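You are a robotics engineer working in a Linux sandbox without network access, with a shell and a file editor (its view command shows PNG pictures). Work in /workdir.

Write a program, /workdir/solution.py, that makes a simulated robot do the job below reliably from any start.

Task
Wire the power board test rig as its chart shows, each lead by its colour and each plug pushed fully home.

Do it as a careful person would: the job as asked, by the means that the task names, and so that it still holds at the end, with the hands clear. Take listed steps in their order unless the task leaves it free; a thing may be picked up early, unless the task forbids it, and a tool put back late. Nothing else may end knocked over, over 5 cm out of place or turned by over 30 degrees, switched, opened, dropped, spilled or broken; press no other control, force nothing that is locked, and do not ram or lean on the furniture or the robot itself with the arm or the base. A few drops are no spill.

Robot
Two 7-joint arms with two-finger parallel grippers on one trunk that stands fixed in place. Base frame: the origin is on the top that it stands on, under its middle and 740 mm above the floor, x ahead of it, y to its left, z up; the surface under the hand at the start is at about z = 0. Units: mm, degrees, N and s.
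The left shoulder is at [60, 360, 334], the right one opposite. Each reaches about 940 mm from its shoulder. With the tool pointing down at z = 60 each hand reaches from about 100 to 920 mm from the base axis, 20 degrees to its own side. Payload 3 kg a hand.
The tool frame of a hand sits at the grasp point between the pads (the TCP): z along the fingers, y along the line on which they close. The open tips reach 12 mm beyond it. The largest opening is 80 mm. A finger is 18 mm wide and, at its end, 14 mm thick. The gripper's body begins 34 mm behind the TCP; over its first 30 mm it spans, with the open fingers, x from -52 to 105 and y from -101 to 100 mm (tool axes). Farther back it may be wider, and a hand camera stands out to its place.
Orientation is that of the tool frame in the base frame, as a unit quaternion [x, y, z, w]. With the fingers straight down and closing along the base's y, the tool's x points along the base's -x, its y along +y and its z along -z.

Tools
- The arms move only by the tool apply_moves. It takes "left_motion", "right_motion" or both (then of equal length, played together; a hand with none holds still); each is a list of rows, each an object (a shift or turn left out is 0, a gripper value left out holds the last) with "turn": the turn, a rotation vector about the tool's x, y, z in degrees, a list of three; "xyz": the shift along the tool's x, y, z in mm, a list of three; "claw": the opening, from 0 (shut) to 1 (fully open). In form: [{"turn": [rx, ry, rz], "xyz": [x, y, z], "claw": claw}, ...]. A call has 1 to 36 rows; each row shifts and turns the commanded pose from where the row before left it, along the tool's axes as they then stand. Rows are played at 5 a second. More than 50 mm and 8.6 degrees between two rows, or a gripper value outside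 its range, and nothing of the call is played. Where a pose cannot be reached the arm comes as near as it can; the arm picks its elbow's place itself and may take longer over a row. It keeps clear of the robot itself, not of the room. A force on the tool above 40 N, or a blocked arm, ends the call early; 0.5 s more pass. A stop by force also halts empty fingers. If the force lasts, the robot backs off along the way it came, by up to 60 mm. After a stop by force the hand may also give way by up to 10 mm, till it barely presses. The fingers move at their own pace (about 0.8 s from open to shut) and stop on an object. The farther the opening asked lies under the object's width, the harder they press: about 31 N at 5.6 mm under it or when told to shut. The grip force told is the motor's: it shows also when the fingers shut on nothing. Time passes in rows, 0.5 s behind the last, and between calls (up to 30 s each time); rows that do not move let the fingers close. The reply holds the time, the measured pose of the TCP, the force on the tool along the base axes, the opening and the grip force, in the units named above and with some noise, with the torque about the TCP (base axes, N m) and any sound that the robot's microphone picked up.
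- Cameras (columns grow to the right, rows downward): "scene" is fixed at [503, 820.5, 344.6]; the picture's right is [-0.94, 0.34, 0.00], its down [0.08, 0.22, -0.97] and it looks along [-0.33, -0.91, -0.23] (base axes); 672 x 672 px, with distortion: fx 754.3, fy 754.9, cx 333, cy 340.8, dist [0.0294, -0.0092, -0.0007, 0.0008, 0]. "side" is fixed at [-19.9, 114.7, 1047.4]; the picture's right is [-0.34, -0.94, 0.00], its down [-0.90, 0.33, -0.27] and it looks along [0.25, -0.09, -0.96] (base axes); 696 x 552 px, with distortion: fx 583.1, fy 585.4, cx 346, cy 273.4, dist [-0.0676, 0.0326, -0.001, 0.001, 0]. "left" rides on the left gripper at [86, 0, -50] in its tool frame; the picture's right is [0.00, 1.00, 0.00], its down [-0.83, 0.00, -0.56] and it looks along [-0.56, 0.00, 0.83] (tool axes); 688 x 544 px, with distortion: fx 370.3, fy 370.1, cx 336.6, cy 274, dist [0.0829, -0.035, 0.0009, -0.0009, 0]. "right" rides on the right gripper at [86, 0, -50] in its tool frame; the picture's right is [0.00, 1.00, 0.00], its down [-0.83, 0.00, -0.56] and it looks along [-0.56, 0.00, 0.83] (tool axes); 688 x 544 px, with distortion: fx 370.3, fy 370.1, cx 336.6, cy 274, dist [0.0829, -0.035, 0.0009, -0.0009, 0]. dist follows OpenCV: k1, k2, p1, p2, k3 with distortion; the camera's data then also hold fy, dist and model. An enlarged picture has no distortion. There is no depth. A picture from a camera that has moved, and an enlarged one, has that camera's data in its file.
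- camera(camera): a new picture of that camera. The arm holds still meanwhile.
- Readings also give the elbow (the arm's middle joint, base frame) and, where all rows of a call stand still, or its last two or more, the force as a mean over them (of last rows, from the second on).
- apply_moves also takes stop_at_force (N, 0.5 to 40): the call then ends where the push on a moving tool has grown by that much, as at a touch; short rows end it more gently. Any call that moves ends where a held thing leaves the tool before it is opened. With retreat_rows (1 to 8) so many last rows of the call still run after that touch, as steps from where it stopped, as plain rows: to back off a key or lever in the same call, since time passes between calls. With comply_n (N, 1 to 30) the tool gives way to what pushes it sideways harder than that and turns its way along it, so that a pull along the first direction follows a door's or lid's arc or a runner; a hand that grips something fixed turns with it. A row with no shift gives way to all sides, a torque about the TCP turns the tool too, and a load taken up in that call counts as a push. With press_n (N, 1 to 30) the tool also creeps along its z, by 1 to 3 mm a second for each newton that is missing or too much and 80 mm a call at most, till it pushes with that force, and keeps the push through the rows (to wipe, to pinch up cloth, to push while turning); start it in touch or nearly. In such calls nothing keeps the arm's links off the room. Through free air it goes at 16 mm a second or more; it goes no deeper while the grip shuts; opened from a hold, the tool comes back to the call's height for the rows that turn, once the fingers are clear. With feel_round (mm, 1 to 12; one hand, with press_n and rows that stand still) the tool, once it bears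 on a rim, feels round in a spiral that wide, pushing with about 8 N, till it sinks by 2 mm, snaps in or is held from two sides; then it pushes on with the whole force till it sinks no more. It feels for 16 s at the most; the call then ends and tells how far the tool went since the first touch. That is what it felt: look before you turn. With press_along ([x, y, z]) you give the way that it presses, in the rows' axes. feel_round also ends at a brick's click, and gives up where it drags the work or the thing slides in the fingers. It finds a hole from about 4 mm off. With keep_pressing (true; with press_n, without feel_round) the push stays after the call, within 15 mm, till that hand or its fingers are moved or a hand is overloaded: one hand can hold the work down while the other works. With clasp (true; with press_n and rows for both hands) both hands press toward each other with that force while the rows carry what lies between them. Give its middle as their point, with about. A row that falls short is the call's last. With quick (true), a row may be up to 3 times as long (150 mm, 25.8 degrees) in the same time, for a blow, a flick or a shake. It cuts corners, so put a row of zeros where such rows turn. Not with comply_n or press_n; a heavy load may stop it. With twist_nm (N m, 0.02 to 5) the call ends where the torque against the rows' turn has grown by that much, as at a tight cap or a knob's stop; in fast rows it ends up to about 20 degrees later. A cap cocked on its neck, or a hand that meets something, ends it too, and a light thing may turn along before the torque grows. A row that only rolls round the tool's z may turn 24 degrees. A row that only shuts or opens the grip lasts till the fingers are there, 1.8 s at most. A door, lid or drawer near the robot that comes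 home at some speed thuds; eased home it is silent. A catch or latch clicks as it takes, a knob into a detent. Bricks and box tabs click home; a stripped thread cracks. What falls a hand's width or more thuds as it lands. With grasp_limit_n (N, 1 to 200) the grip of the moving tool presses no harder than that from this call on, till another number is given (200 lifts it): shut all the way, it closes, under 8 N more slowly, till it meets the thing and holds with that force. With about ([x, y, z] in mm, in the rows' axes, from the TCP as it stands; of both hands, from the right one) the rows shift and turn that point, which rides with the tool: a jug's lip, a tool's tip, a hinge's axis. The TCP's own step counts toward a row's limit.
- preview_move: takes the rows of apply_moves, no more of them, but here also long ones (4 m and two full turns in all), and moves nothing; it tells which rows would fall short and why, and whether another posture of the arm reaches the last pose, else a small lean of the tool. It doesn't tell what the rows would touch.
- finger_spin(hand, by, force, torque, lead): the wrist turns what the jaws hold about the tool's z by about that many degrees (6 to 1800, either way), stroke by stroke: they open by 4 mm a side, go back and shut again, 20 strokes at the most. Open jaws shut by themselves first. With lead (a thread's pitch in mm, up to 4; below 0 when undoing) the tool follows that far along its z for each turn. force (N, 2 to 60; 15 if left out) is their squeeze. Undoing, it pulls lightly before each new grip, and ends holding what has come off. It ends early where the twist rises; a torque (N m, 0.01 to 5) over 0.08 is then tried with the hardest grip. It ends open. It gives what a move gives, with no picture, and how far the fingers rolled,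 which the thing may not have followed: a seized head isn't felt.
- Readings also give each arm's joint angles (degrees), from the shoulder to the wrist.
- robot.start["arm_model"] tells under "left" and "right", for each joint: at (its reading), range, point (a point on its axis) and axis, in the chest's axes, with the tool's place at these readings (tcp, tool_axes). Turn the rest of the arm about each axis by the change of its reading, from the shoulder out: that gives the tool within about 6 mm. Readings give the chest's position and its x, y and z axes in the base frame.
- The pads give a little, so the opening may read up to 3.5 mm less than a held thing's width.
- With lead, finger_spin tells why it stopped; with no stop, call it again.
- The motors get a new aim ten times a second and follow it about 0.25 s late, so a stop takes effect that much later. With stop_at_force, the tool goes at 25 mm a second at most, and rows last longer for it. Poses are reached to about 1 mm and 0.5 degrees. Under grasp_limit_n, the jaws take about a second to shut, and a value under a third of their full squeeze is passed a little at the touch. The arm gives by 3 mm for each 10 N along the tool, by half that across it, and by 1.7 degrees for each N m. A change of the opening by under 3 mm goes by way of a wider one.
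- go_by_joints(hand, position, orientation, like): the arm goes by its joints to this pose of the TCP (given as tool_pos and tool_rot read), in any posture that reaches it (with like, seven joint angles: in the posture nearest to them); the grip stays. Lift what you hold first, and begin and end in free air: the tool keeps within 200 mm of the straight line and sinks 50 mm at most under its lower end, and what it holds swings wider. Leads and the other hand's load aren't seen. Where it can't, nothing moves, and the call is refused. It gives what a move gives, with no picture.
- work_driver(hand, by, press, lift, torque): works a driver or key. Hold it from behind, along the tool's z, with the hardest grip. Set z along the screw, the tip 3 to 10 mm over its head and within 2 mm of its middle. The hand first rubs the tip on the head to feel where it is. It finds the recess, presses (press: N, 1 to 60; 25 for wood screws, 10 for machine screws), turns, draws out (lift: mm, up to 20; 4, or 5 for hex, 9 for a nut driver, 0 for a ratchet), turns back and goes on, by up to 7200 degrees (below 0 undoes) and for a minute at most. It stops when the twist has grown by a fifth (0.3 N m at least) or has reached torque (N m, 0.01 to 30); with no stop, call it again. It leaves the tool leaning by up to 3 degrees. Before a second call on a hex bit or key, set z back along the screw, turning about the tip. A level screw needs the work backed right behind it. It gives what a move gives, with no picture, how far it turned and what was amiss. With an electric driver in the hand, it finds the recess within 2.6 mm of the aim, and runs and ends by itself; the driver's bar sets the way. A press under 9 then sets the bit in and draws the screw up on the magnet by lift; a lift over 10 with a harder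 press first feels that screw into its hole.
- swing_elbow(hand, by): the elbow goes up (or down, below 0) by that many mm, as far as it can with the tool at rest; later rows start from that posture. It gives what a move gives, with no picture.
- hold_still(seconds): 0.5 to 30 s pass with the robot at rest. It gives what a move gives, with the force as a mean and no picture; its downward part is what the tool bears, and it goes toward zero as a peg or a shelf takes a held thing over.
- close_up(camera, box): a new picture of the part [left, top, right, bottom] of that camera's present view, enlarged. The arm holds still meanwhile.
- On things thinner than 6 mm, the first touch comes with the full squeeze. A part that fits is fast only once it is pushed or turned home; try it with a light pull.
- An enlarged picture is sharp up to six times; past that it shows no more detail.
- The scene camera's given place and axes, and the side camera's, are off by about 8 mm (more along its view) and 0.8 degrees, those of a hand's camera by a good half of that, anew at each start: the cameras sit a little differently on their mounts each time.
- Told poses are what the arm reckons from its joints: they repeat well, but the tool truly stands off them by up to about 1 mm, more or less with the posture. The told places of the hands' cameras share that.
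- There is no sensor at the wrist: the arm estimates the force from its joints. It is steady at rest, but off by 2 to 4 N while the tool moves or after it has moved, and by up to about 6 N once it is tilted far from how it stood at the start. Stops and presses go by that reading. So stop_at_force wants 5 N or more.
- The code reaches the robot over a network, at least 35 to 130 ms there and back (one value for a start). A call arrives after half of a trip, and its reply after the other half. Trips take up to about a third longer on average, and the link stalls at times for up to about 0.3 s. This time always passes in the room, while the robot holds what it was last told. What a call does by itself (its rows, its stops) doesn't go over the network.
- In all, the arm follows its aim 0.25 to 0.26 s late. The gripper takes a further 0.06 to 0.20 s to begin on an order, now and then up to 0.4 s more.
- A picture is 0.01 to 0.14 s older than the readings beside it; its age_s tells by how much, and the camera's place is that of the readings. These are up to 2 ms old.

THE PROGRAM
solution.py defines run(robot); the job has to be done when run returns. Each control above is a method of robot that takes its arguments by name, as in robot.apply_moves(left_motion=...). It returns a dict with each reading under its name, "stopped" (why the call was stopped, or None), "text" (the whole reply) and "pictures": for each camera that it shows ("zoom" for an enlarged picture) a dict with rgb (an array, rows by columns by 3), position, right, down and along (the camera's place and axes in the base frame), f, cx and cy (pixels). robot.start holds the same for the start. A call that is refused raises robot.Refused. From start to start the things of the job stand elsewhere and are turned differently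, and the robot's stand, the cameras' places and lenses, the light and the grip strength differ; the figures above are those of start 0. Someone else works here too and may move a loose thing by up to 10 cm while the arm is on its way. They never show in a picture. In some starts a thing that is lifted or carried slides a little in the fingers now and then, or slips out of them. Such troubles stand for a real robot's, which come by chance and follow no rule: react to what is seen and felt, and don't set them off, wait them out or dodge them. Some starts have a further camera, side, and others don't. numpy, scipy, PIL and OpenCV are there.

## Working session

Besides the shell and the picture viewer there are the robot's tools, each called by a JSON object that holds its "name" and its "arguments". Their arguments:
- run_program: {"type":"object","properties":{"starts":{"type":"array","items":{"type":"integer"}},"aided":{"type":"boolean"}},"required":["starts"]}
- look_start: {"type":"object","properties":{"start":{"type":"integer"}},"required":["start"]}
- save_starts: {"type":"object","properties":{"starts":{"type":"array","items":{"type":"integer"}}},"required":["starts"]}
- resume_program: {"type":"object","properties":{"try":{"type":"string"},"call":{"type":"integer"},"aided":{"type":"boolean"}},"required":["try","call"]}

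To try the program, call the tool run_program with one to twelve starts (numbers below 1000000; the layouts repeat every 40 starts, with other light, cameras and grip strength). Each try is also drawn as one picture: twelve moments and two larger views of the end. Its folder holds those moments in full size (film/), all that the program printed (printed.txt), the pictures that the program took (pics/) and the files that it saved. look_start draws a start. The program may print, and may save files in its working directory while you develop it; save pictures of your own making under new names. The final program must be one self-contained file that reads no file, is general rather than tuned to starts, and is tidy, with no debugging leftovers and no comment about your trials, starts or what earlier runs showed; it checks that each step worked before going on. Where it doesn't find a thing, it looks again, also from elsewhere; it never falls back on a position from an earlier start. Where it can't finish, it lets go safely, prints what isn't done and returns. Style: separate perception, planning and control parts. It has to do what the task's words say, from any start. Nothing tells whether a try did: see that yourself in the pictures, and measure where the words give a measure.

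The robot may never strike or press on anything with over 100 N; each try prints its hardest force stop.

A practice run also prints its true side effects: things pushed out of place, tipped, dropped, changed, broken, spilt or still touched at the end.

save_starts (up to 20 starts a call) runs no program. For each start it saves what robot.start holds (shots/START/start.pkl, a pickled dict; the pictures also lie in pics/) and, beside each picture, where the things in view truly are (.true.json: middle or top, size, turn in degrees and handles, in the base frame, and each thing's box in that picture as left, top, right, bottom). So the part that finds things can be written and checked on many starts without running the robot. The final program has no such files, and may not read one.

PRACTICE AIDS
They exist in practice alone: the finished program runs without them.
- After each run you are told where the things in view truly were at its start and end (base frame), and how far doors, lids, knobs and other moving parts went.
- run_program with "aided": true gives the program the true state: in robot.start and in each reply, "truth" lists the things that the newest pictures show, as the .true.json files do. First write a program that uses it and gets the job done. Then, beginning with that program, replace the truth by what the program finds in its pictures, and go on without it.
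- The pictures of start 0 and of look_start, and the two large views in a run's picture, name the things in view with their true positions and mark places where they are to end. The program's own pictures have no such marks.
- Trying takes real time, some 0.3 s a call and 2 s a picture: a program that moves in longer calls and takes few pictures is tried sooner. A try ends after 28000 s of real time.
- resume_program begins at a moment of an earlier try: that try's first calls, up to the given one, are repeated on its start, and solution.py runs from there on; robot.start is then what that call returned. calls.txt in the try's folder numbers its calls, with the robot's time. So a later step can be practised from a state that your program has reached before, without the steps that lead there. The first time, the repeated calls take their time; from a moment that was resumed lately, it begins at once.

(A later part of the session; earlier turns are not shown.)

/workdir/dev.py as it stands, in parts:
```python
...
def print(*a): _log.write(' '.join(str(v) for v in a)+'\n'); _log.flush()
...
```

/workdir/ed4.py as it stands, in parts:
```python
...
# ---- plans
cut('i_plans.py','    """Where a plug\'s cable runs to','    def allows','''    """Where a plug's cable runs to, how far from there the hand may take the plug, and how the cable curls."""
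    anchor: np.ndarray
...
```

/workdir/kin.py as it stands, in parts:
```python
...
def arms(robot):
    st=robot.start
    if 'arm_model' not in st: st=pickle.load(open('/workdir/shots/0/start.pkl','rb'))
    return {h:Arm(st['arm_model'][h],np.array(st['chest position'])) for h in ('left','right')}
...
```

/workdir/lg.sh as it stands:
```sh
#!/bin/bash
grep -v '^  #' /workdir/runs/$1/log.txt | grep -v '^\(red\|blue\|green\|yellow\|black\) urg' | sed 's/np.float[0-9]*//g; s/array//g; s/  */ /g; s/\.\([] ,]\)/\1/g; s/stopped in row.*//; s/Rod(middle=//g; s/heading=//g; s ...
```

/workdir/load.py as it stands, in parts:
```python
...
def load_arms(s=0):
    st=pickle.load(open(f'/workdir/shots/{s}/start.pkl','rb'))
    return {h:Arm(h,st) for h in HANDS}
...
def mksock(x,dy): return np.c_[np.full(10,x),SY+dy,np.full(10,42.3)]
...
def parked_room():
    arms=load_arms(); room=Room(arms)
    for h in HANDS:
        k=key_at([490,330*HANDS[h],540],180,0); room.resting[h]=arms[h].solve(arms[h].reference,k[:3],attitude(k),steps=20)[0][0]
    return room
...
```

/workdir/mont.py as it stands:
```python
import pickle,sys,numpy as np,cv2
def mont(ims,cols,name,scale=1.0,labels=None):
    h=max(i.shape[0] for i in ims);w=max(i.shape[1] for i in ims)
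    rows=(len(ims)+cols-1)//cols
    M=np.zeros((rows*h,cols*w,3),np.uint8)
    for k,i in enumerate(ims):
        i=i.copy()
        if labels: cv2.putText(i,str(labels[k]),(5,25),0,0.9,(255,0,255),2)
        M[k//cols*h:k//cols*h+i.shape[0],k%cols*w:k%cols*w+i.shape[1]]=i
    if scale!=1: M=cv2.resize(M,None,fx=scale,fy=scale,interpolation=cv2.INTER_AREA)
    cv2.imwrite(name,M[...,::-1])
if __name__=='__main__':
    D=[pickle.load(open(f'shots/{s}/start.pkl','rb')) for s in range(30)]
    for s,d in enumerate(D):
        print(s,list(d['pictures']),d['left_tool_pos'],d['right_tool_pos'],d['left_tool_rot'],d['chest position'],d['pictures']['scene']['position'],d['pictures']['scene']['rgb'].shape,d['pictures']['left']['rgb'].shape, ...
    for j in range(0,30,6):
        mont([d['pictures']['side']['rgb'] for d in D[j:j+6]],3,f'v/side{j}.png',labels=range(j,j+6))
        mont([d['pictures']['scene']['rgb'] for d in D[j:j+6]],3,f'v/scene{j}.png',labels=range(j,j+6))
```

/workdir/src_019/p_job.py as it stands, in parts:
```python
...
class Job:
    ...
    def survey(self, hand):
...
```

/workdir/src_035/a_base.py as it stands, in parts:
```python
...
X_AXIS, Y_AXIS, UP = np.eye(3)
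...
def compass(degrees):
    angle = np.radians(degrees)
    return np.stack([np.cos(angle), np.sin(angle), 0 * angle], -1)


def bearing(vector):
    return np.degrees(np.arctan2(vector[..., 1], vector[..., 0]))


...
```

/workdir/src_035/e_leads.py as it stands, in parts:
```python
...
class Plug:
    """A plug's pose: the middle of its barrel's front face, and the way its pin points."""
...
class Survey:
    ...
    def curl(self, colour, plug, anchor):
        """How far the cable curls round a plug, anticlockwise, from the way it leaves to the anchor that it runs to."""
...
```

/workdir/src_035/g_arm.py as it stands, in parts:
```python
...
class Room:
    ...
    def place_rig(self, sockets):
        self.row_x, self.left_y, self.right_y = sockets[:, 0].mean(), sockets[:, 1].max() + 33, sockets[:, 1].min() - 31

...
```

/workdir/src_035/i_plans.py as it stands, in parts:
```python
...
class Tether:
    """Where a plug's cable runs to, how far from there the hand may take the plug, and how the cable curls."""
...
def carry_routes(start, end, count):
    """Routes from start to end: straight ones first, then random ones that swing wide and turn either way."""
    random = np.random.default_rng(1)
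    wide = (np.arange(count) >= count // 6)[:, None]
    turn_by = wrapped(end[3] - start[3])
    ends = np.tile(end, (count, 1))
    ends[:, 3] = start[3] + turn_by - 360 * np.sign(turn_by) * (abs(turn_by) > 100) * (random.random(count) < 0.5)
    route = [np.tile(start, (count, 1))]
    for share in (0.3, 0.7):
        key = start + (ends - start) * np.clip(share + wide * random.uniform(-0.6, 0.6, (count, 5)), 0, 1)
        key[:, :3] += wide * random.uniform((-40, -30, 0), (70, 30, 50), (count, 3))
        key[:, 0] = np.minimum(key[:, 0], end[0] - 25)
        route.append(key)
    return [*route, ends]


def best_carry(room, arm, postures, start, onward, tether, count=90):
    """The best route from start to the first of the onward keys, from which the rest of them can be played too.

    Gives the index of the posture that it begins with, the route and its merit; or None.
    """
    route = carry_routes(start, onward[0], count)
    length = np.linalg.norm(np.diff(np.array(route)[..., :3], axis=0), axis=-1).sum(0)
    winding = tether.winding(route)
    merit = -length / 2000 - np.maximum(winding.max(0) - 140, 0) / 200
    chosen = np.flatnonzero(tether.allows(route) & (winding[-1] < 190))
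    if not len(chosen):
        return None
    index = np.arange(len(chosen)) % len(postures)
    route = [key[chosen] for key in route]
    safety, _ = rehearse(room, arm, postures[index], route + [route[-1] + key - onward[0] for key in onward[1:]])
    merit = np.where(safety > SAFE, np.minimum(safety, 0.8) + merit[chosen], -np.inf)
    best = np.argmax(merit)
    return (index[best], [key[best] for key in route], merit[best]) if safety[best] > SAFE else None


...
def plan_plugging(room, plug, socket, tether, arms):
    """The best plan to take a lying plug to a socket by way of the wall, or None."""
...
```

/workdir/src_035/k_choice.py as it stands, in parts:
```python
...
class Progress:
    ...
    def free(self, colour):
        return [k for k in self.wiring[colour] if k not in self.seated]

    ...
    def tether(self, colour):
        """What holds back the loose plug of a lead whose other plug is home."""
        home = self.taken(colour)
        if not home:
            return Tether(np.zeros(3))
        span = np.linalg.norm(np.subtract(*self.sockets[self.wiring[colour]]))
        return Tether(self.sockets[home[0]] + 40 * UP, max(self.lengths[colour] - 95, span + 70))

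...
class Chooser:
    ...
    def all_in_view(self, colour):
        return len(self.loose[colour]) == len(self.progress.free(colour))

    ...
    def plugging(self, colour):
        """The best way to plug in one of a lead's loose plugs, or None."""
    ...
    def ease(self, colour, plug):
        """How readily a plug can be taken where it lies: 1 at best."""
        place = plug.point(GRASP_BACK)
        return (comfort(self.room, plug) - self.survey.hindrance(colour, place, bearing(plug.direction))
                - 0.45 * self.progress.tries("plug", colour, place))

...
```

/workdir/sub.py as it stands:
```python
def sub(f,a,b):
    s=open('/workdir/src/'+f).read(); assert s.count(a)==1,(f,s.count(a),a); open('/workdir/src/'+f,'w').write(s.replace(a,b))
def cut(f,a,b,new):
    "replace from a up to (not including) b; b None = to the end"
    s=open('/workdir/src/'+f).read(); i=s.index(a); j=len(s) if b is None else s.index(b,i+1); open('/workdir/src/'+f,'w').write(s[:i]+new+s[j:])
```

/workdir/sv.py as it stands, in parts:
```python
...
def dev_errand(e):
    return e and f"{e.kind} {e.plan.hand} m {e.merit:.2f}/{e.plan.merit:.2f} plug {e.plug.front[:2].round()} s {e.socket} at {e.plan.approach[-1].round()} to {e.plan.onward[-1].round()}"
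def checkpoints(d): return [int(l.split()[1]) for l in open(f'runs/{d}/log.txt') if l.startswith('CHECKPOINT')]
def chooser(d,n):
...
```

```bash
cd /workdir && for d in runs/02[34]_*; do echo "== ${d:5} errands $(grep -c '^DO' $d/log.txt)"; grep 'SETBACK\|STOP\|HEARD' $d/log.txt | sed 's/stopped in row.*//; s/stopped during.*//' | cut -c1-130 | awk '{k=$0; sub(/^[A-Z]+ [0-9]+/,"",k); if(k==p){n++}else{if(n)print "   x" n+1; n=0; print}; p=k} END{if(n)print "   x" n+1}' | head -14; done
```

```text
== 023_start0 errands 22
SETBACK 95 drag>roomy_grasp the left hand has too little room there
SETBACK 392 rake>find_hold>look_closely>travel>call>call go_by_joints was refused: it found no way there; nothing moved
== 023_start1 errands 0
SETBACK 15 look_from>travel_to the right arm has no safe posture at [332. -38. 334. 135. -20.]
SETBACK 15 look_from>travel_to the right arm has no safe posture at [428. -59. 357. 180. -40.]
SETBACK 15 look_from>travel_to the right arm has no safe posture at [332. -80. 334. 225. -20.]
SETBACK 15 look_from>travel_to the right arm has no safe posture at [275. -59. 397. 180. -15.]
SETBACK 15 look_from>travel_to the right arm has no safe posture at [367. -67. 405. 150. -30.]
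SETBACK 15 look_from>travel_to the right arm has no safe posture at [367. -51. 405. 210. -30.]
SETBACK 15 look_from>travel_to the right arm has no safe posture at [369. -59. 286. 180. -28.]
SETBACK 15 look_from>travel_to the right arm has no safe posture at [258. -33. 340. 165.  -8.]
SETBACK 15 look_from>travel_to the right arm has no safe posture at [258. -84. 340. 195.  -8.]
SETBACK 15 get_ready>measure_rig the sockets cannot be measured
SETBACK 16 park>travel_to the right arm has no safe posture at [ 490. -330.  540.  180.    0.]
== 023_start10 errands 0
SETBACK 15 look_from>travel_to the right arm has no safe posture at [335. -84. 334. 135. -20.]
SETBACK 15 look_from>travel_to the right arm has no safe posture at [ 431. -105.  357.  180.  -40.]
SETBACK 15 look_from>travel_to the right arm has no safe posture at [ 335. -126.  334.  225.  -20.]
SETBACK 15 look_from>travel_to the right arm has no safe posture at [ 278. -105.  397.  180.  -15.]
SETBACK 15 look_from>travel_to the right arm has no safe posture at [ 370. -113.  405.  150.  -30.]
SETBACK 15 look_from>travel_to the right arm has no safe posture at [370. -97. 405. 210. -30.]
SETBACK 15 look_from>travel_to the right arm has no safe posture at [ 372. -105.  286.  180.  -28.]
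SETBACK 15 look_from>travel_to the right arm has no safe posture at [260. -80. 340. 165.  -8.]
SETBACK 15 look_from>travel_to the right arm has no safe posture at [ 260. -131.  340.  195.   -8.]
SETBACK 15 get_ready>measure_rig the sockets cannot be measured
SETBACK 18 park>travel_to the right arm has no safe posture at [ 490. -330.  540.  180.    0.]
== 023_start12 errands 30
SETBACK 113 plug_in>pick_up the black plug is not where it was seen
SETBACK 132 drag>take_hold the fingers came down on something
SETBACK 233 drag>find_hold the black lead is not where it was seen
   x4
SETBACK 437 rake the right hand was 
SETBACK 638 plug_in>pick_up>roomy_grasp the left hand has too little room there
STOP 740 stopped (right hand): the force on the tool passed its limit at 47 N (the readings are from after th
SETBACK 740 look_from>travel_to>travel the right hand was stopped (right hand): the force on the tool passed its limit at 47 N (th
HEARD 741 pop, thud
STOP 741 stopped (right hand): the force on the tool passed its limit at 42 N (the readings are from after th
SETBACK 741 look_from>travel_to>travel the right hand was stopped (right hand): the force on the tool passed its limit at 42 N (th
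== 023_start2 errands 0
SETBACK 18 look_from>travel_to the right arm has no safe posture at [291.  18. 334. 135. -20.]
SETBACK 18 look_from>travel_to the right arm has no safe posture at [386.  -3. 357. 180. -40.]
SETBACK 18 look_from>travel_to the right arm has no safe posture at [291. -24. 334. 225. -20.]
SETBACK 18 look_from>travel_to the right arm has no safe posture at [233.  -3. 397. 180. -15.]
SETBACK 18 look_from>travel_to the right arm has no safe posture at [326. -11. 405. 150. -30.]
SETBACK 18 look_from>travel_to the right arm has no safe posture at [326.   5. 405. 210. -30.]
SETBACK 18 look_from>travel_to the right arm has no safe posture at [328.  -3. 286. 180. -28.]
SETBACK 18 look_from>travel_to the right arm has no safe posture at [216.  22. 340. 165.  -8.]
SETBACK 18 look_from>travel_to the right arm has no safe posture at [216. -29. 340. 195.  -8.]
SETBACK 18 get_ready>measure_rig the sockets cannot be measured
SETBACK 19 park>travel_to the right arm has no safe posture at [ 490. -330.  540.  180.    0.]
== 023_start3 errands 13
== 023_start4 errands 0
SETBACK 18 look_from>travel_to the right arm has no safe posture at [283. -42. 334. 135. -20.]
SETBACK 18 look_from>travel_to the right arm has no safe posture at [379. -63. 357. 180. -40.]
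SETBACK 18 look_from>travel_to the right arm has no safe posture at [283. -84. 334. 225. -20.]
SETBACK 18 look_from>travel_to the right arm has no safe posture at [226. -63. 397. 180. -15.]
SETBACK 18 look_from>travel_to the right arm has no safe posture at [318. -71. 405. 150. -30.]
SETBACK 18 look_from>travel_to the right arm has no safe posture at [318. -55. 405. 210. -30.]
SETBACK 18 look_from>travel_to the right arm has no safe posture at [321. -63. 286. 180. -28.]
SETBACK 18 look_from>travel_to the right arm has no safe posture at [209. -38. 340. 165.  -8.]
SETBACK 18 look_from>travel_to the right arm has no safe posture at [209. -89. 340. 195.  -8.]
SETBACK 18 get_ready>measure_rig the sockets cannot be measured
SETBACK 19 park>travel_to the right arm has no safe posture at [ 490. -330.  540.  180.    0.]
== 023_start5 errands 0
SETBACK 15 look_from>travel_to the right arm has no safe posture at [293.  64. 334. 135. -20.]
SETBACK 15 look_from>travel_to>travel the right arm finds no way
SETBACK 18 look_from>travel_to the right arm has no safe posture at [236.  43. 397. 180. -15.]
SETBACK 18 look_from>travel_to the right arm has no safe posture at [329.  35. 405. 150. -30.]
SETBACK 22 look_from>travel_to the right arm has no safe posture at [219.  68. 340. 165.  -8.]
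SETBACK 22 look_from>travel_to the right arm has no safe posture at [219.  17. 340. 195.  -8.]
SETBACK 22 get_ready>measure_rig the sockets cannot be measured
SETBACK 23 park>travel_to>travel the right arm finds no way
== 023_start7 errands 12
SETBACK 101 plug_in>pick_up the green plug is not where it was seen
== 023_start8 errands 11
SETBACK 396 look_from>travel_to>travel>call>call go_by_joints was refused: it found no way there; nothing moved
   x2
== 024_start1 errands 25
SETBACK 345 plug_in>stand_upright the left hand fell short of its aim
SETBACK 514 plug_in>find_hole the right hand was 
   x2
SETBACK 635 plug_in>find_hole the left hand was 
SETBACK 694 plug_in>find_hole the right hand was 
SETBACK 739 plug_in>carry there is no way to the socket from here
== 024_start10 errands 22
SETBACK 121 plug_in>carry the right hand was 
STOP 142 
SETBACK 142 drag>take_hold>make_sure_of_hold the fingers stand 11.5 mm apart, which is not what they should hold
STOP 163 
SETBACK 218 plug_in>carry the right hand was 
SETBACK 412 plug_in>pick_up>look_closely>travel>call>call go_by_joints was refused: it found no way there; nothing moved
HEARD 536 pop
STOP 536 stopped (left hand): the force on the tool passed its limit at 53 N (the readings are from after the
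SETBACK 536 look_from>travel_to>travel the left hand was stopped (left hand): the force on the tool passed its limit at 53 N (the 
HEARD 689 pop
STOP 703 stopped (left hand): the force on the tool passed its limit at 64 N (the readings are from after the
SETBACK 703 look_from>travel_to>travel the left hand was stopped (left hand): the force on the tool passed its limit at 64 N (the 
STOP 704 stopped (left hand): the force on the tool passed its limit at 46 N (the readings are from after the
SETBACK 704 look_from>travel_to>travel the left hand was stopped (left hand): the force on the tool passed its limit at 46 N (the 
== 024_start11 errands 15
SETBACK 141 plug_in>pick_up>take_hold the fingers came down on something
STOP 419 stopped (right hand): the force on the tool passed its limit at 48 N (the readings are from after th
SETBACK 419 look_from>travel_to>travel the right hand was stopped (right hand): the force on the tool passed its limit at 48 N (th
SETBACK 432 rake the fingers came down on something
== 024_start15 errands 36
SETBACK 152 plug_in>carry there is no way to the socket from here
SETBACK 335 rake the left hand was 
STOP 448 
SETBACK 474 plug_in>carry there is no way to the socket from here
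STOP 516 
SETBACK 535 plug_in>pick_up>roomy_grasp the right hand has too little room there
HEARD 626 pop
SETBACK 726 plug_in>stand_upright>touch_wall the pin did not meet the instrument's front
HEARD 791 pop, thud
HEARD 887 pop
SETBACK 958 drag>find_hold the black lead is not where it was seen
   x2
SETBACK 1014 plug_in>pick_up>roomy_grasp the left hand has too little room there
STOP 1036 
== 024_start19 errands 0
SETBACK 11 get_ready>find_rig the row of sockets is not to be seen
== 024_start2 errands 19
STOP 309 
SETBACK 309 drag>take_hold>make_sure_of_hold the fingers stand 22.4 mm apart, which is not what they should hold
HEARD 430 thud
SETBACK 624 look_from>travel_to the right arm has no safe posture at [158. 150. 258. 180.  10.]
   x2
== 024_start20 errands 14
SETBACK 345 drag the right hand was 
HEARD 357 pop, pop
STOP 357 stopped (right hand): the force on the tool passed its limit at 47 N (the readings are from after th
SETBACK 357 look_from>travel_to>travel the right hand was stopped (right hand): the force on the tool passed its limit at 47 N (th
HEARD 359 thud
SETBACK 557 unplug>make_sure_of_hold the fingers stand 0.0 mm apart, which is not what they should hold
SETBACK 595 choose no loose plug can be got at
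   x25
== 024_start27 errands 15
SETBACK 379 drag>take_hold>make_sure_of_hold the fingers stand 10.6 mm apart, which is not what they should hold
== 024_start4 errands 40
SETBACK 109 plug_in>pick_up the green plug is not where it was seen
SETBACK 189 plug_in>carry the right hand was 
HEARD 259 pop
SETBACK 260 plug_in>stand_upright the right hand fell short of its aim
SETBACK 530 rake the fingers came down on something
SETBACK 566 rake the left hand was 
SETBACK 604 plug_in>pick_up>roomy_grasp the left hand has too little room there
SETBACK 651 plug_in>carry the left hand fell short of its aim
SETBACK 747 drag the left hand was 
HEARD 818 pop
SETBACK 824 look_from>travel_to the left arm has no safe posture at [ 156. -150.  259.  180.   10.]
SETBACK 1150 drag>roomy_grasp the right hand has too little room there
== 024_start5 errands 0
SETBACK 11 get_ready>find_rig the row of sockets is not to be seen
```

```bash
cd /workdir && for n in 514 635 694; do grep -B7 -A3 "^SETBACK $n" runs/024_start1/log.txt | grep '^  #\|DO' | sed 's/q \[[^]]*\]//; s/  */ /g' | cut -c1-200; echo; done; grep '^DO\|^SETBACK' runs/024_start1/log.txt | sed 's/  */ /g; s/\.\([] ,]\)/\1/g' | cut -c1-140 | tail -22; ls runs/024_start1/film | head -20
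```

```text
 #509 apply r 2 {'stop_at_force': 18.0} [339.4, 136.6, 100.8] F [-3.6, 0.5, -16.2] w 10.5 t 1047.8
 #510 apply r 4 {'stop_at_force': 18.0} [293.1, 141.2, 74.8] F [2.1, -1.0, 0.5] w 10.5 t 1050.8
 #511 apply r 4 {'stop_at_force': 18.0} [261.1, 125.9, 68.8] F [1.4, -0.8, 0.4] w 10.5 t 1052.8
 #512 apply r 5 {'stop_at_force': 18.0} [223.6, 108.0, 64.7] F [0.2, -1.3, -0.2] w 10.5 t 1055.2
 #513 apply r 4 {'stop_at_force': 18.0} [195.8, 94.1, 63.2] F [1.9, 0.1, 0.9] w 10.5 t 1057.1
 #514 apply r 12 {'stop_at_force': 6} [195.7, 94.2, 45.1] F [2.0, -2.5, 1.3] w 10.5 stopped in row 7 (right hand): the force on the tool changed by as much as was asked; the t 1058.9
 #515 apply l 1 [489.8, 329.7, 540.4] F [1.8, 2.1, 0.6] w 19.7 t 1059.7
 #516 go_by l 0 [489.8, 329.7, 540.4] F [1.9, 2.4, 0.5] w 19.7 t 1060.5

 #630 apply l 2 {'stop_at_force': 18.0} [342.1, 138.8, 100.5] F [-7.0, 0.8, -17.7] w 10.5 t 1295.8
 #631 apply l 4 {'stop_at_force': 18.0} [302.0, 136.8, 86.9] F [1.3, 1.5, -0.1] w 10.5 t 1298.4
 #632 apply l 4 {'stop_at_force': 18.0} [270.4, 133.2, 127.9] F [1.6, 1.6, 0.0] w 10.5 t 1301.0
 #633 apply l 7 {'stop_at_force': 18.0} [234.6, 90.6, 107.9] F [2.3, 2.7, 0.7] w 10.5 t 1303.9
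 #634 apply l 3 {'stop_at_force': 18.0} [226.1, 83.8, 65.9] F [1.7, 3.6, 1.8] w 10.5 t 1306.3
 #635 apply l 12 {'stop_at_force': 6} [225.7, 83.1, 45.3] F [3.0, 2.3, 1.6] w 10.5 stopped in row 7 (left hand): the force on the tool changed by as much as was asked; the c t 1308.3
 #636 apply r 1 [490.2, -330.2, 540.0] F [-0.5, -1.4, 0.4] w 20.4 t 1309.0
 #637 go_by r 0 [490.2, -330.1, 540.0] F [-0.3, -1.9, 0.3] w 20.4 t 1309.8

 #689 apply r 2 {'stop_at_force': 18.0} [343.9, 136.8, 100.2] F [-5.1, -0.3, -15.3] w 10.5 t 1419.0
 #690 apply r 5 {'stop_at_force': 18.0} [296.7, 140.8, 78.2] F [2.5, -1.8, 0.3] w 10.5 t 1422.1
 #691 apply r 3 {'stop_at_force': 18.0} [263.9, 128.0, 68.6] F [1.9, 0.4, 0.5] w 10.5 t 1424.1
 #692 apply r 4 {'stop_at_force': 18.0} [258.3, 112.9, 65.8] F [2.6, 0.0, -1.2] w 10.5 t 1425.5
 #693 apply r 3 {'stop_at_force': 18.0} [245.9, 102.1, 63.1] F [1.7, -1.9, 0.0] w 10.5 t 1426.7
 #694 apply r 12 {'stop_at_force': 6} [245.4, 102.0, 45.6] F [0.9, -2.7, 1.6] w 10.5 stopped in row 6 (right hand): the force on the tool changed by as much as was asked; the t 1428.6
 #695 apply l 1 [490.1, 329.9, 540.4] F [1.4, 1.5, -0.1] w 19.7 t 1429.3
 #696 go_by l 0 [490.1, 329.9, 540.4] F [1.5, 1.6, 0.0] w 19.7 t 1430.2

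DO 322 red plug left m 0.75/0.75 plug [187 16] s 2 at [201 33 13 50 0] to [289 60 71 180 -10]
SETBACK 345 plug_in>stand_upright the left hand fell short of its aim
DO 357 red drag left m 0.85/0.85 plug [190 7] s None at [197 19 12 60 0] to [239 54 18 60 0]
DO 380 red plug left m 0.60/0.77 plug [239 28] s 2 at [235 50 13 100 0] to [289 60 71 180 -10]
DO 430 black drag left m 0.25/0.25 plug [ 311 -329] s None at [ 274 -135 12 315 0] to [137 -85 18 315 0]
DO 455 black plug left m 0.88/0.74 plug [ 279 -218] s 5 at [ 262 -204 13 140 0] to [287 -93 71 180 -10]
DO 489 black plug right m 0.94/0.75 plug [203 116] s 1 at [ 199 94 13 -100 0] to [ 289 139 71 -180 -10]
SETBACK 514 plug_in>find_hole the right hand was stopped in row 8 (right hand): the force on the tool changed by as much as was asked; the c
DO 524 black drag right m 0.96/0.96 plug [193 109] s None at [190 95 12 80 0] to [220 95 18 80 0]
DO 549 black plug right m 0.95/0.76 plug [231 110] s 1 at [ 224 89 13 -110 0] to [ 289 139 71 -180 -10]
SETBACK 574 plug_in>find_hole the right hand was stopped in row 11 (right hand): the force on the tool changed by as much as was asked; the 
DO 584 black drag right m 0.85/0.85 plug [209 107] s None at [188 59 14 80 15] to [218 59 20 80 15]
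DO 609 black plug left m 0.50/0.54 plug [238 110] s 1 at [ 229 88 15 -110 10] to [ 291 139 79 -180 -10]
SETBACK 635 plug_in>find_hole the left hand was stopped in row 10 (left hand): the force on the tool changed by as much as was asked; the co
DO 646 black drag left m 0.96/0.96 plug [232 102] s None at [226 90 12 60 0] to [248 109 18 60 0]
DO 669 black plug right m 0.96/0.77 plug [259 118] s 1 at [ 248 99 13 -120 0] to [ 289 139 71 -180 -10]
SETBACK 694 plug_in>find_hole the right hand was stopped in row 10 (right hand): the force on the tool changed by as much as was asked; the 
DO 704 black rake right m 0.96/0.96 plug [246 109] s None at [264 98 13 180 0] to [236 98 13 180 0]
DO 725 black plug left m 0.50/0.57 plug [224 119] s 1 at [ 216 96 15 -110 10] to [ 291 139 79 -180 -10]
SETBACK 739 plug_in>carry there is no way to the socket from here
DO 750 black drag right m 0.96/0.96 plug [225 117] s None at [220 103 12 70 0] to [250 103 18 70 0]
DO 775 black plug left m 0.51/0.65 plug [254 115] s 1 at [ 242 95 15 -120 10] to [ 291 139 79 -180 -10]
00_0s.png
01_51s.png
02_95s.png
03_162s.png
04_267s.png
05_412s.png
06_572s.png
07_789s.png
08_974s.png
09_1203s.png
10_1406s.png
11_1692s.png
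```

```bash
cd /workdir && cat t9.py sv.py; python3 -c "
from load import *
print(load_arms()['left'].limits.T, load_arms()['right'].limits.T)"
```

```text
from sv import *
from mont import mont
ims=[];names=[]
for d,n,c in [('024_start4',785,'green'),('024_start4',932,'green'),('024_start4',1014,'green'),('024_start15',602,'black'),('024_start1',345,'red'),('024_start2',367,'blue')]:
    n=max(k for k in checkpoints(d) if k<=n)
    ch,sights=chooser(d,n); ims.append(topview(sights)); names.append(f'{d} {n}'); room=ch.room
    for plug in ch.loose[c]:
      for k in ch.progress.free(c):
        t=ch.progress.tether(c); s=ch.progress.sockets[k]; t.curl=ch.survey.curl(c,plug,t.anchor)
        print(d,n,'plug',plug.front[:2].round(),int(bearing(plug.direction)),'sock',k,s.round(),'anchor',t.anchor.round(),'reach %.0f curl %.0f'%(t.reach,t.curl))
        grasp=plug_grasp(plug,0.0); lifted=shifted(grasp,LIFT); onward=plugging_keys(plug.in_frame(grasp[:3],attitude(grasp)),s)
        R=carry_routes(lifted,onward[0],90); W=t.winding(R); 
        print('   tool %.2f'%room.tool_safety(grasp),'allows',t.allows(R).sum(),'final windings',sorted(set(W[-1].round())),'turns',sorted(set((R[-1][:,3]-R[0][:,3]).round())))
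        for arm in room.arms.values():
            a,sf,e=arrivals_for(room,arm,[*approach_keys(room,grasp),lifted]); print('   ',arm.name,len(a),'free plan',bool(plan_plugging(room,plug,s,Tether(t.anchor,np.inf,0.0),[arm])))
mont(ims,3,'v/a.png',labels=names)
"offline: redo the choice made after a checkpoint:  sv.py RUN CHECKPOINT [v]"
from load import *
import re
def pk(f): return pickle.load(open(f,'rb'))
def dev_errand(e):
    return e and f"{e.kind} {e.plan.hand} m {e.merit:.2f}/{e.plan.merit:.2f} plug {e.plug.front[:2].round()} s {e.socket} at {e.plan.approach[-1].round()} to {e.plan.onward[-1].round()}"
def checkpoints(d): return [int(l.split()[1]) for l in open(f'runs/{d}/log.txt') if l.startswith('CHECKPOINT')]
def chooser(d,n):
    S=pk(f'runs/{d}/state{n}.pkl'); room=parked_room(); vars(room).update({k:v for k,v in S['_room'].items() if k!='resting'})
    pr=Progress(None,None); vars(pr).update(S['progress']); cams=[]; on=False
    for l in open(f'runs/{d}/log.txt'):
        if l.startswith('CHECKPOINT'): on=int(l.split()[1])==n
        if l.startswith('DO'): on=False
        m=re.match(r'  #(\d+) camera (left|right)',l)
        if m and on: cams.append((int(m[1]),m[2]))
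    V=[View(pk(f'runs/{d}/p{k}.pkl')['pictures'][h],S['_hands'][h]['mount']) for k,h in cams]
    grid=level_grid((-70,room.front_x-2),(-470,450),PLUG_RADIUS,MAP_STEP)
    sights=[Sight(v,grid,room.solid_distance) for v in V]
    return Chooser(room,pr,Survey(sights)),sights
def topview(sights):
    g=level_grid((0,440),(-430,430),PLUG_RADIUS,MAP_STEP)
    w=[s.view.shows(g)*~s.view.behind_fingers(g)/np.linalg.norm(g-s.view.position,axis=-1)+1e-9/np.linalg.norm(g-s.view.position,axis=-1) for s in sights]
    return np.choose(np.argmax(w,0)[...,None],[s.view.sample(g) for s in sights]).astype(np.uint8)[::-1,::-1]
if __name__=='__main__':
    from mont import mont
    d=sys.argv[1]; ims=[]; C=checkpoints(d); names=[]
    for n in map(int,sys.argv[2:]):
        n=max(c for c in C if c<=n); ch,sights=chooser(d,n); ims.append(topview(sights)); names.append(n)
        c=max(ch.loose,key=ch.urgency)
        print(n,c,*['(%d,%d,%d comfort %.2f hind %.2f)'%(*p.front[:2],bearing(p.direction),comfort(ch.room,p),ch.survey.hindrance(c,p.point(GRASP_BACK),bearing(p.direction))) for p in ch.loose[c]],'tether %.0f'%ch.progress.tether(c).reach)
        print('    P',dev_errand(ch.plugging(c))); print('    N',dev_errand(ch.next_errand()))
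    mont(ims,2,'v/a.png',labels=names)
[[-164.  -99. -164.    6. -164.  -33. -209.]
 [ 164.   99.  164.  174.  164.  179.  119.]] [[-164.  -99. -164.    6. -164.  -33. -209.]
 [ 164.   99.  164.  174.  164.  179.  119.]]
```

```bash
cd /workdir && cat > ed8.py <<'E'
from sub import *
f='i_plans.py'
sub(f,"360 * np.sign(turn_by) * (abs(turn_by) > 100) * (random.random(count) < 0.5)","360 * np.sign(turn_by) * (np.arange(count) % 2)")
sub(f,"tether, count=90)","tether, count=150)")
E
python3 ed8.py; cat > t14.py <<'E'
from sv import *
d='024_start4'
for n in (785,932,1014,1100):
    n=max(k for k in checkpoints(d) if k<=n); ch,_=chooser(d,n); t=time.time()
    p=ch.loose['green'][0]; T=ch.progress.tether('green')
    print(n,p.front.round(),int(bearing(p.direction)),'curl %.0f'%ch.survey.curl('green',p,T.anchor),dev_errand(ch.plugging('green')),'%.1fs'%(time.time()-t))
# feasibility by needed turn
room=parked_room(); S=mksock(355,0); room.place_rig(S)
for k,a in ((9,7),(7,9),(1,5),(5,1),(0,2),(2,0)):
    s=''
    for N in (150,190,230,270,310):
        sg=np.sign(S[a,1]-S[k,1]); h=sg*180-sg*N
        mid=np.array([230,(S[a,1]+S[k,1])/2,5.5]); p=Plug(mid-15*compass(h),-compass(h))
        T=Tether(S[a]+40*UP,300,bearing(S[a]-mid)-h)
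        pl=plan_plugging(room,p,S[k],T,list(room.arms.values()))
        s+='  %d:%s'%(N,pl and '%s %.2f %d'%(pl.hand[0],pl.merit,pl.onward[-1][3]-pl.onward[0][3]))
    print(k,a,s)
E
python3 t14.py
```

```text
785 [ 257. -183.    6.] 110 curl 102 None 0.0s
932 [ 162. -139.    6.] 90 curl 84 plug left m 0.69/0.57 plug [ 162. -139.] s 9 at [ 162. -160.   15.  -90.  -10.] to [ 238. -284.   72.  180.  -20.] 1.2s
1014 [201. -98.   6.] 59 curl 93 plug left m 0.71/0.67 plug [201. -98.] s 9 at [ 191. -116.   15. -120.  -10.] to [ 238. -284.   72.  180.  -20.] 1.6s
1094 [ 178. -103.    6.] 70 curl 89 plug left m 0.78/0.64 plug [ 178. -103.] s 9 at [ 170. -123.   15. -110.  -10.] to [ 238. -284.   72.  180.  -20.] 1.5s
9 7   150:l 0.76 150  190:l 0.76 190  230:l 0.76 230  270:l 0.76 270  310:l 0.69 310
7 9   150:None  190:None  230:None  270:None  310:None
1 5   150:r 0.73 -150  190:r 0.74 -190  230:r 0.74 -230  270:r 0.74 -270  310:r 0.57 -310
5 1   150:l 0.73 150  190:l 0.74 190  230:l 0.74 230  270:l 0.74 270  310:l 0.57 310
0 2   150:r 0.76 -150  190:r 0.76 -190  230:r 0.76 -230  270:r 0.76 -270  310:r 0.68 -310
2 0   150:None  190:l 0.35 190  230:l 0.58 230  270:l 0.39 270  310:None
```

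```bash
cd /workdir && cat > t14.py <<'E'
from sv import *
from multiprocessing import Pool
room=parked_room(); S=mksock(355,0); room.place_rig(S)
def f(ka):
    k,a=ka; s=''
    for N in (-90,-30,30,90,130,170,210,250):
        sg=np.sign(S[a,1]-S[k,1]); h=sg*180-sg*N
        mid=np.array([230,(S[a,1]+S[k,1])/2,5.5]); p=Plug(mid-15*compass(h),-compass(h))
        T=Tether(S[a]+40*UP,300,bearing(S[a]-mid)-h)
        pl=plan_plugging(room,p,S[k],T,list(room.arms.values()))
        s+='  %4d:%-7s'%(N,pl and '%s %.2f'%(pl.hand[0],pl.merit))
    return f'{k} {a} {s}'
import os; print(os.cpu_count())
with Pool(4) as P: print('\n'.join(P.map(f,[(9,7),(7,9),(8,6),(6,8),(1,5),(5,1),(0,2),(2,0),(3,4),(4,3)])))
E
time python3 t14.py
```

```text
2
9 7    -90:None      -30:l 0.53     30:l 0.76     90:l 0.76    130:l 0.76    170:l 0.76    210:l 0.76    250:l 0.76 
7 9    -90:l 0.24    -30:l 0.53     30:l 0.76     90:None      130:None      170:None      210:None      250:None   
8 6    -90:r -0.09   -30:l 0.53     30:l 0.76     90:l 0.76    130:l 0.76    170:l 0.76    210:l 0.76    250:l 0.76 
6 8    -90:l 0.23    -30:l 0.53     30:l 0.76     90:r 0.46    130:None      170:r 0.21    210:r 0.15    250:r 0.17 
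1 5    -90:l 0.30    -30:l 0.60     30:r 0.73     90:r 0.73    130:r 0.73    170:r 0.74    210:r 0.74    250:r 0.74 
5 1    -90:r 0.30    -30:l 0.60     30:l 0.73     90:l 0.73    130:l 0.73    170:l 0.74    210:l 0.74    250:l 0.74 
0 2    -90:None      -30:r 0.54     30:r 0.75     90:r 0.76    130:r 0.76    170:r 0.76    210:r 0.76    250:r 0.76 
2 0    -90:r 0.24    -30:r 0.54     30:r 0.75     90:None      130:None      170:None      210:l 0.55    250:l 0.55 
3 4    -90:l 0.20    -30:l 0.49     30:l 0.76     90:r 0.76    130:r 0.77    170:r 0.77    210:r 0.77    250:r 0.77 
4 3    -90:r 0.20    -30:l 0.49     30:l 0.76     90:l 0.76    130:l 0.77    170:l 0.77    210:l 0.77    250:l 0.77 
real	0m27.214s
user	0m46.669s
sys	0m6.625s
```

```bash
cd /workdir && python3 - <<'E'
import glob,re,collections
R=collections.defaultdict(list)
for d in sorted(glob.glob('runs/02[34]_*')):
    L=[l for l in open(d+'/log.txt') if l.startswith(('DO','CHECKPOINT'))]
    seated=set(); cnt=collections.Counter(); last=None
    P={0:2,2:0,1:5,5:1,3:4,4:3,6:8,8:6,7:9,9:7}
    for l in L:
        if l.startswith('DO'): last=l.split(); cnt[last[2]]+=1
        else:
            s=set(eval(re.search(r'\[.*\]',l)[0]))
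            for k in s-seated:
                at=re.search(r'at \[([^\]]*)\]',' '.join(last))[1].split()
                R[(k,'second' if P[k] in seated else 'first')].append('%d%s(%s)'%(cnt[last[2]],last[4][0],at[3].rstrip('.')) if P[k] in seated else '%d'%cnt[last[2]]); cnt[last[2]]=0
            seated=s
for k in sorted(R): print(k,' '.join(R[k]))
E
```

```text
(0, 'first') 1 2 1 1 2 1 3 2 1 1
(0, 'second') 2r(-20) 1r(-30) 1r(-60) 1r(-90)
(1, 'first') 2 1 1 1 3 9 1 3 1 1
(1, 'second') 2r(-120) 1r(-90) 1r(-120) 11l(-120) 1r(-100)
(2, 'first') 2 3 2
(2, 'second') 2l(60) 4l(-50) 2r(50) 1l(50) 3l(100) 3l(60) 1l(50) 1l(60) 1l(50) 1l(50)
(3, 'first') 1 1 1 1 1 2 1 2
(3, 'second') 1r(-60) 1r(-60) 1r(-60) 1r(-70) 1r(-110)
(4, 'first') 1 1 1 1 1
(4, 'second') 2l(70) 2l(80) 1l(90) 3l(40) 1l(30) 2l(20) 1l(90) 1l(70)
(5, 'first') 2 1 2 2 1
(5, 'second') 13l(70) 1l(90) 1l(90) 3l(50) 2l(120) 2l(80) 2l(90) 1l(90) 1l(80)
(6, 'first') 1 1 1 2
(6, 'second') 1r(-40) 1r(-70) 1r(-80) 1r(-50) 2r(-70) 8r(-60) 1r(-70) 1r(-50) 3r(-90)
(7, 'first') 2 2 1 6 2 1 12 3
(7, 'second') 3r(-80) 1r(-80) 1r(-100) 2r(-80) 1r(-70) 2r(-30)
(8, 'first') 7 2 1 2 2 2 1 2 3
(8, 'second') 1l(70) 1l(60) 1l(50) 3l(-40)
(9, 'first') 1 1 1 1 1 4
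(9, 'second') 1l(110) 1l(-70) 1l(100) 1l(-70) 2l(120) 1l(130)
```

```bash
cd /workdir && cat > t15.py <<'E'
from sv import *
from multiprocessing import Pool
J=[]
for d in sorted(glob.glob('runs/02[34]_*')):
    n=None
    for l in open(d+'/log.txt'):
        if l.startswith('CHECKPOINT'): n=int(l.split()[1])
        if l.startswith('DO') and l.split()[3] in('drag','rake'): J.append((d[5:],n,l.split()[2]))
def f(j):
    d,n,c=j
    if d=='024_start4' and n>1000: return None
    ch,_=chooser(d,n)
    if c not in ch.loose or not ch.all_in_view(c): return None
    E=[ch.ease(c,p) for p in ch.loose[c]]
    if max(E)<0.5 or ch.plugging(c): return None
    return f"{d} {n} {c} free {ch.progress.free(c)} "+' '.join('(%d,%d,h%d ease %.2f)'%(*p.front[:2],bearing(-p.direction),e) for p,e in zip(ch.loose[c],E))
print(len(J))
with Pool(2) as P: print('\n'.join(filter(None,P.map(f,J))))
E
time python3 t15.py
```

```text
105
024_start10 121 green free [7, 9] (266,-22,h-90 ease 0.54) (257,-343,h89 ease -0.07)
024_start10 142 green free [7, 9] (266,-21,h-90 ease 0.54) (255,-342,h89 ease -0.12)
024_start10 164 green free [7, 9] (266,-21,h-90 ease 0.52) (253,-342,h89 ease -0.16)
024_start15 429 blue free [6] (189,-129,h-40 ease 0.94)
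024_start15 474 blue free [6] (222,-102,h-60 ease 0.54)
024_start15 497 blue free [6] (199,-114,h-50 ease 0.99)
024_start15 535 blue free [6] (201,-112,h-50 ease 0.51)
real	0m33.976s
user	0m58.931s
sys	0m0.888s
```

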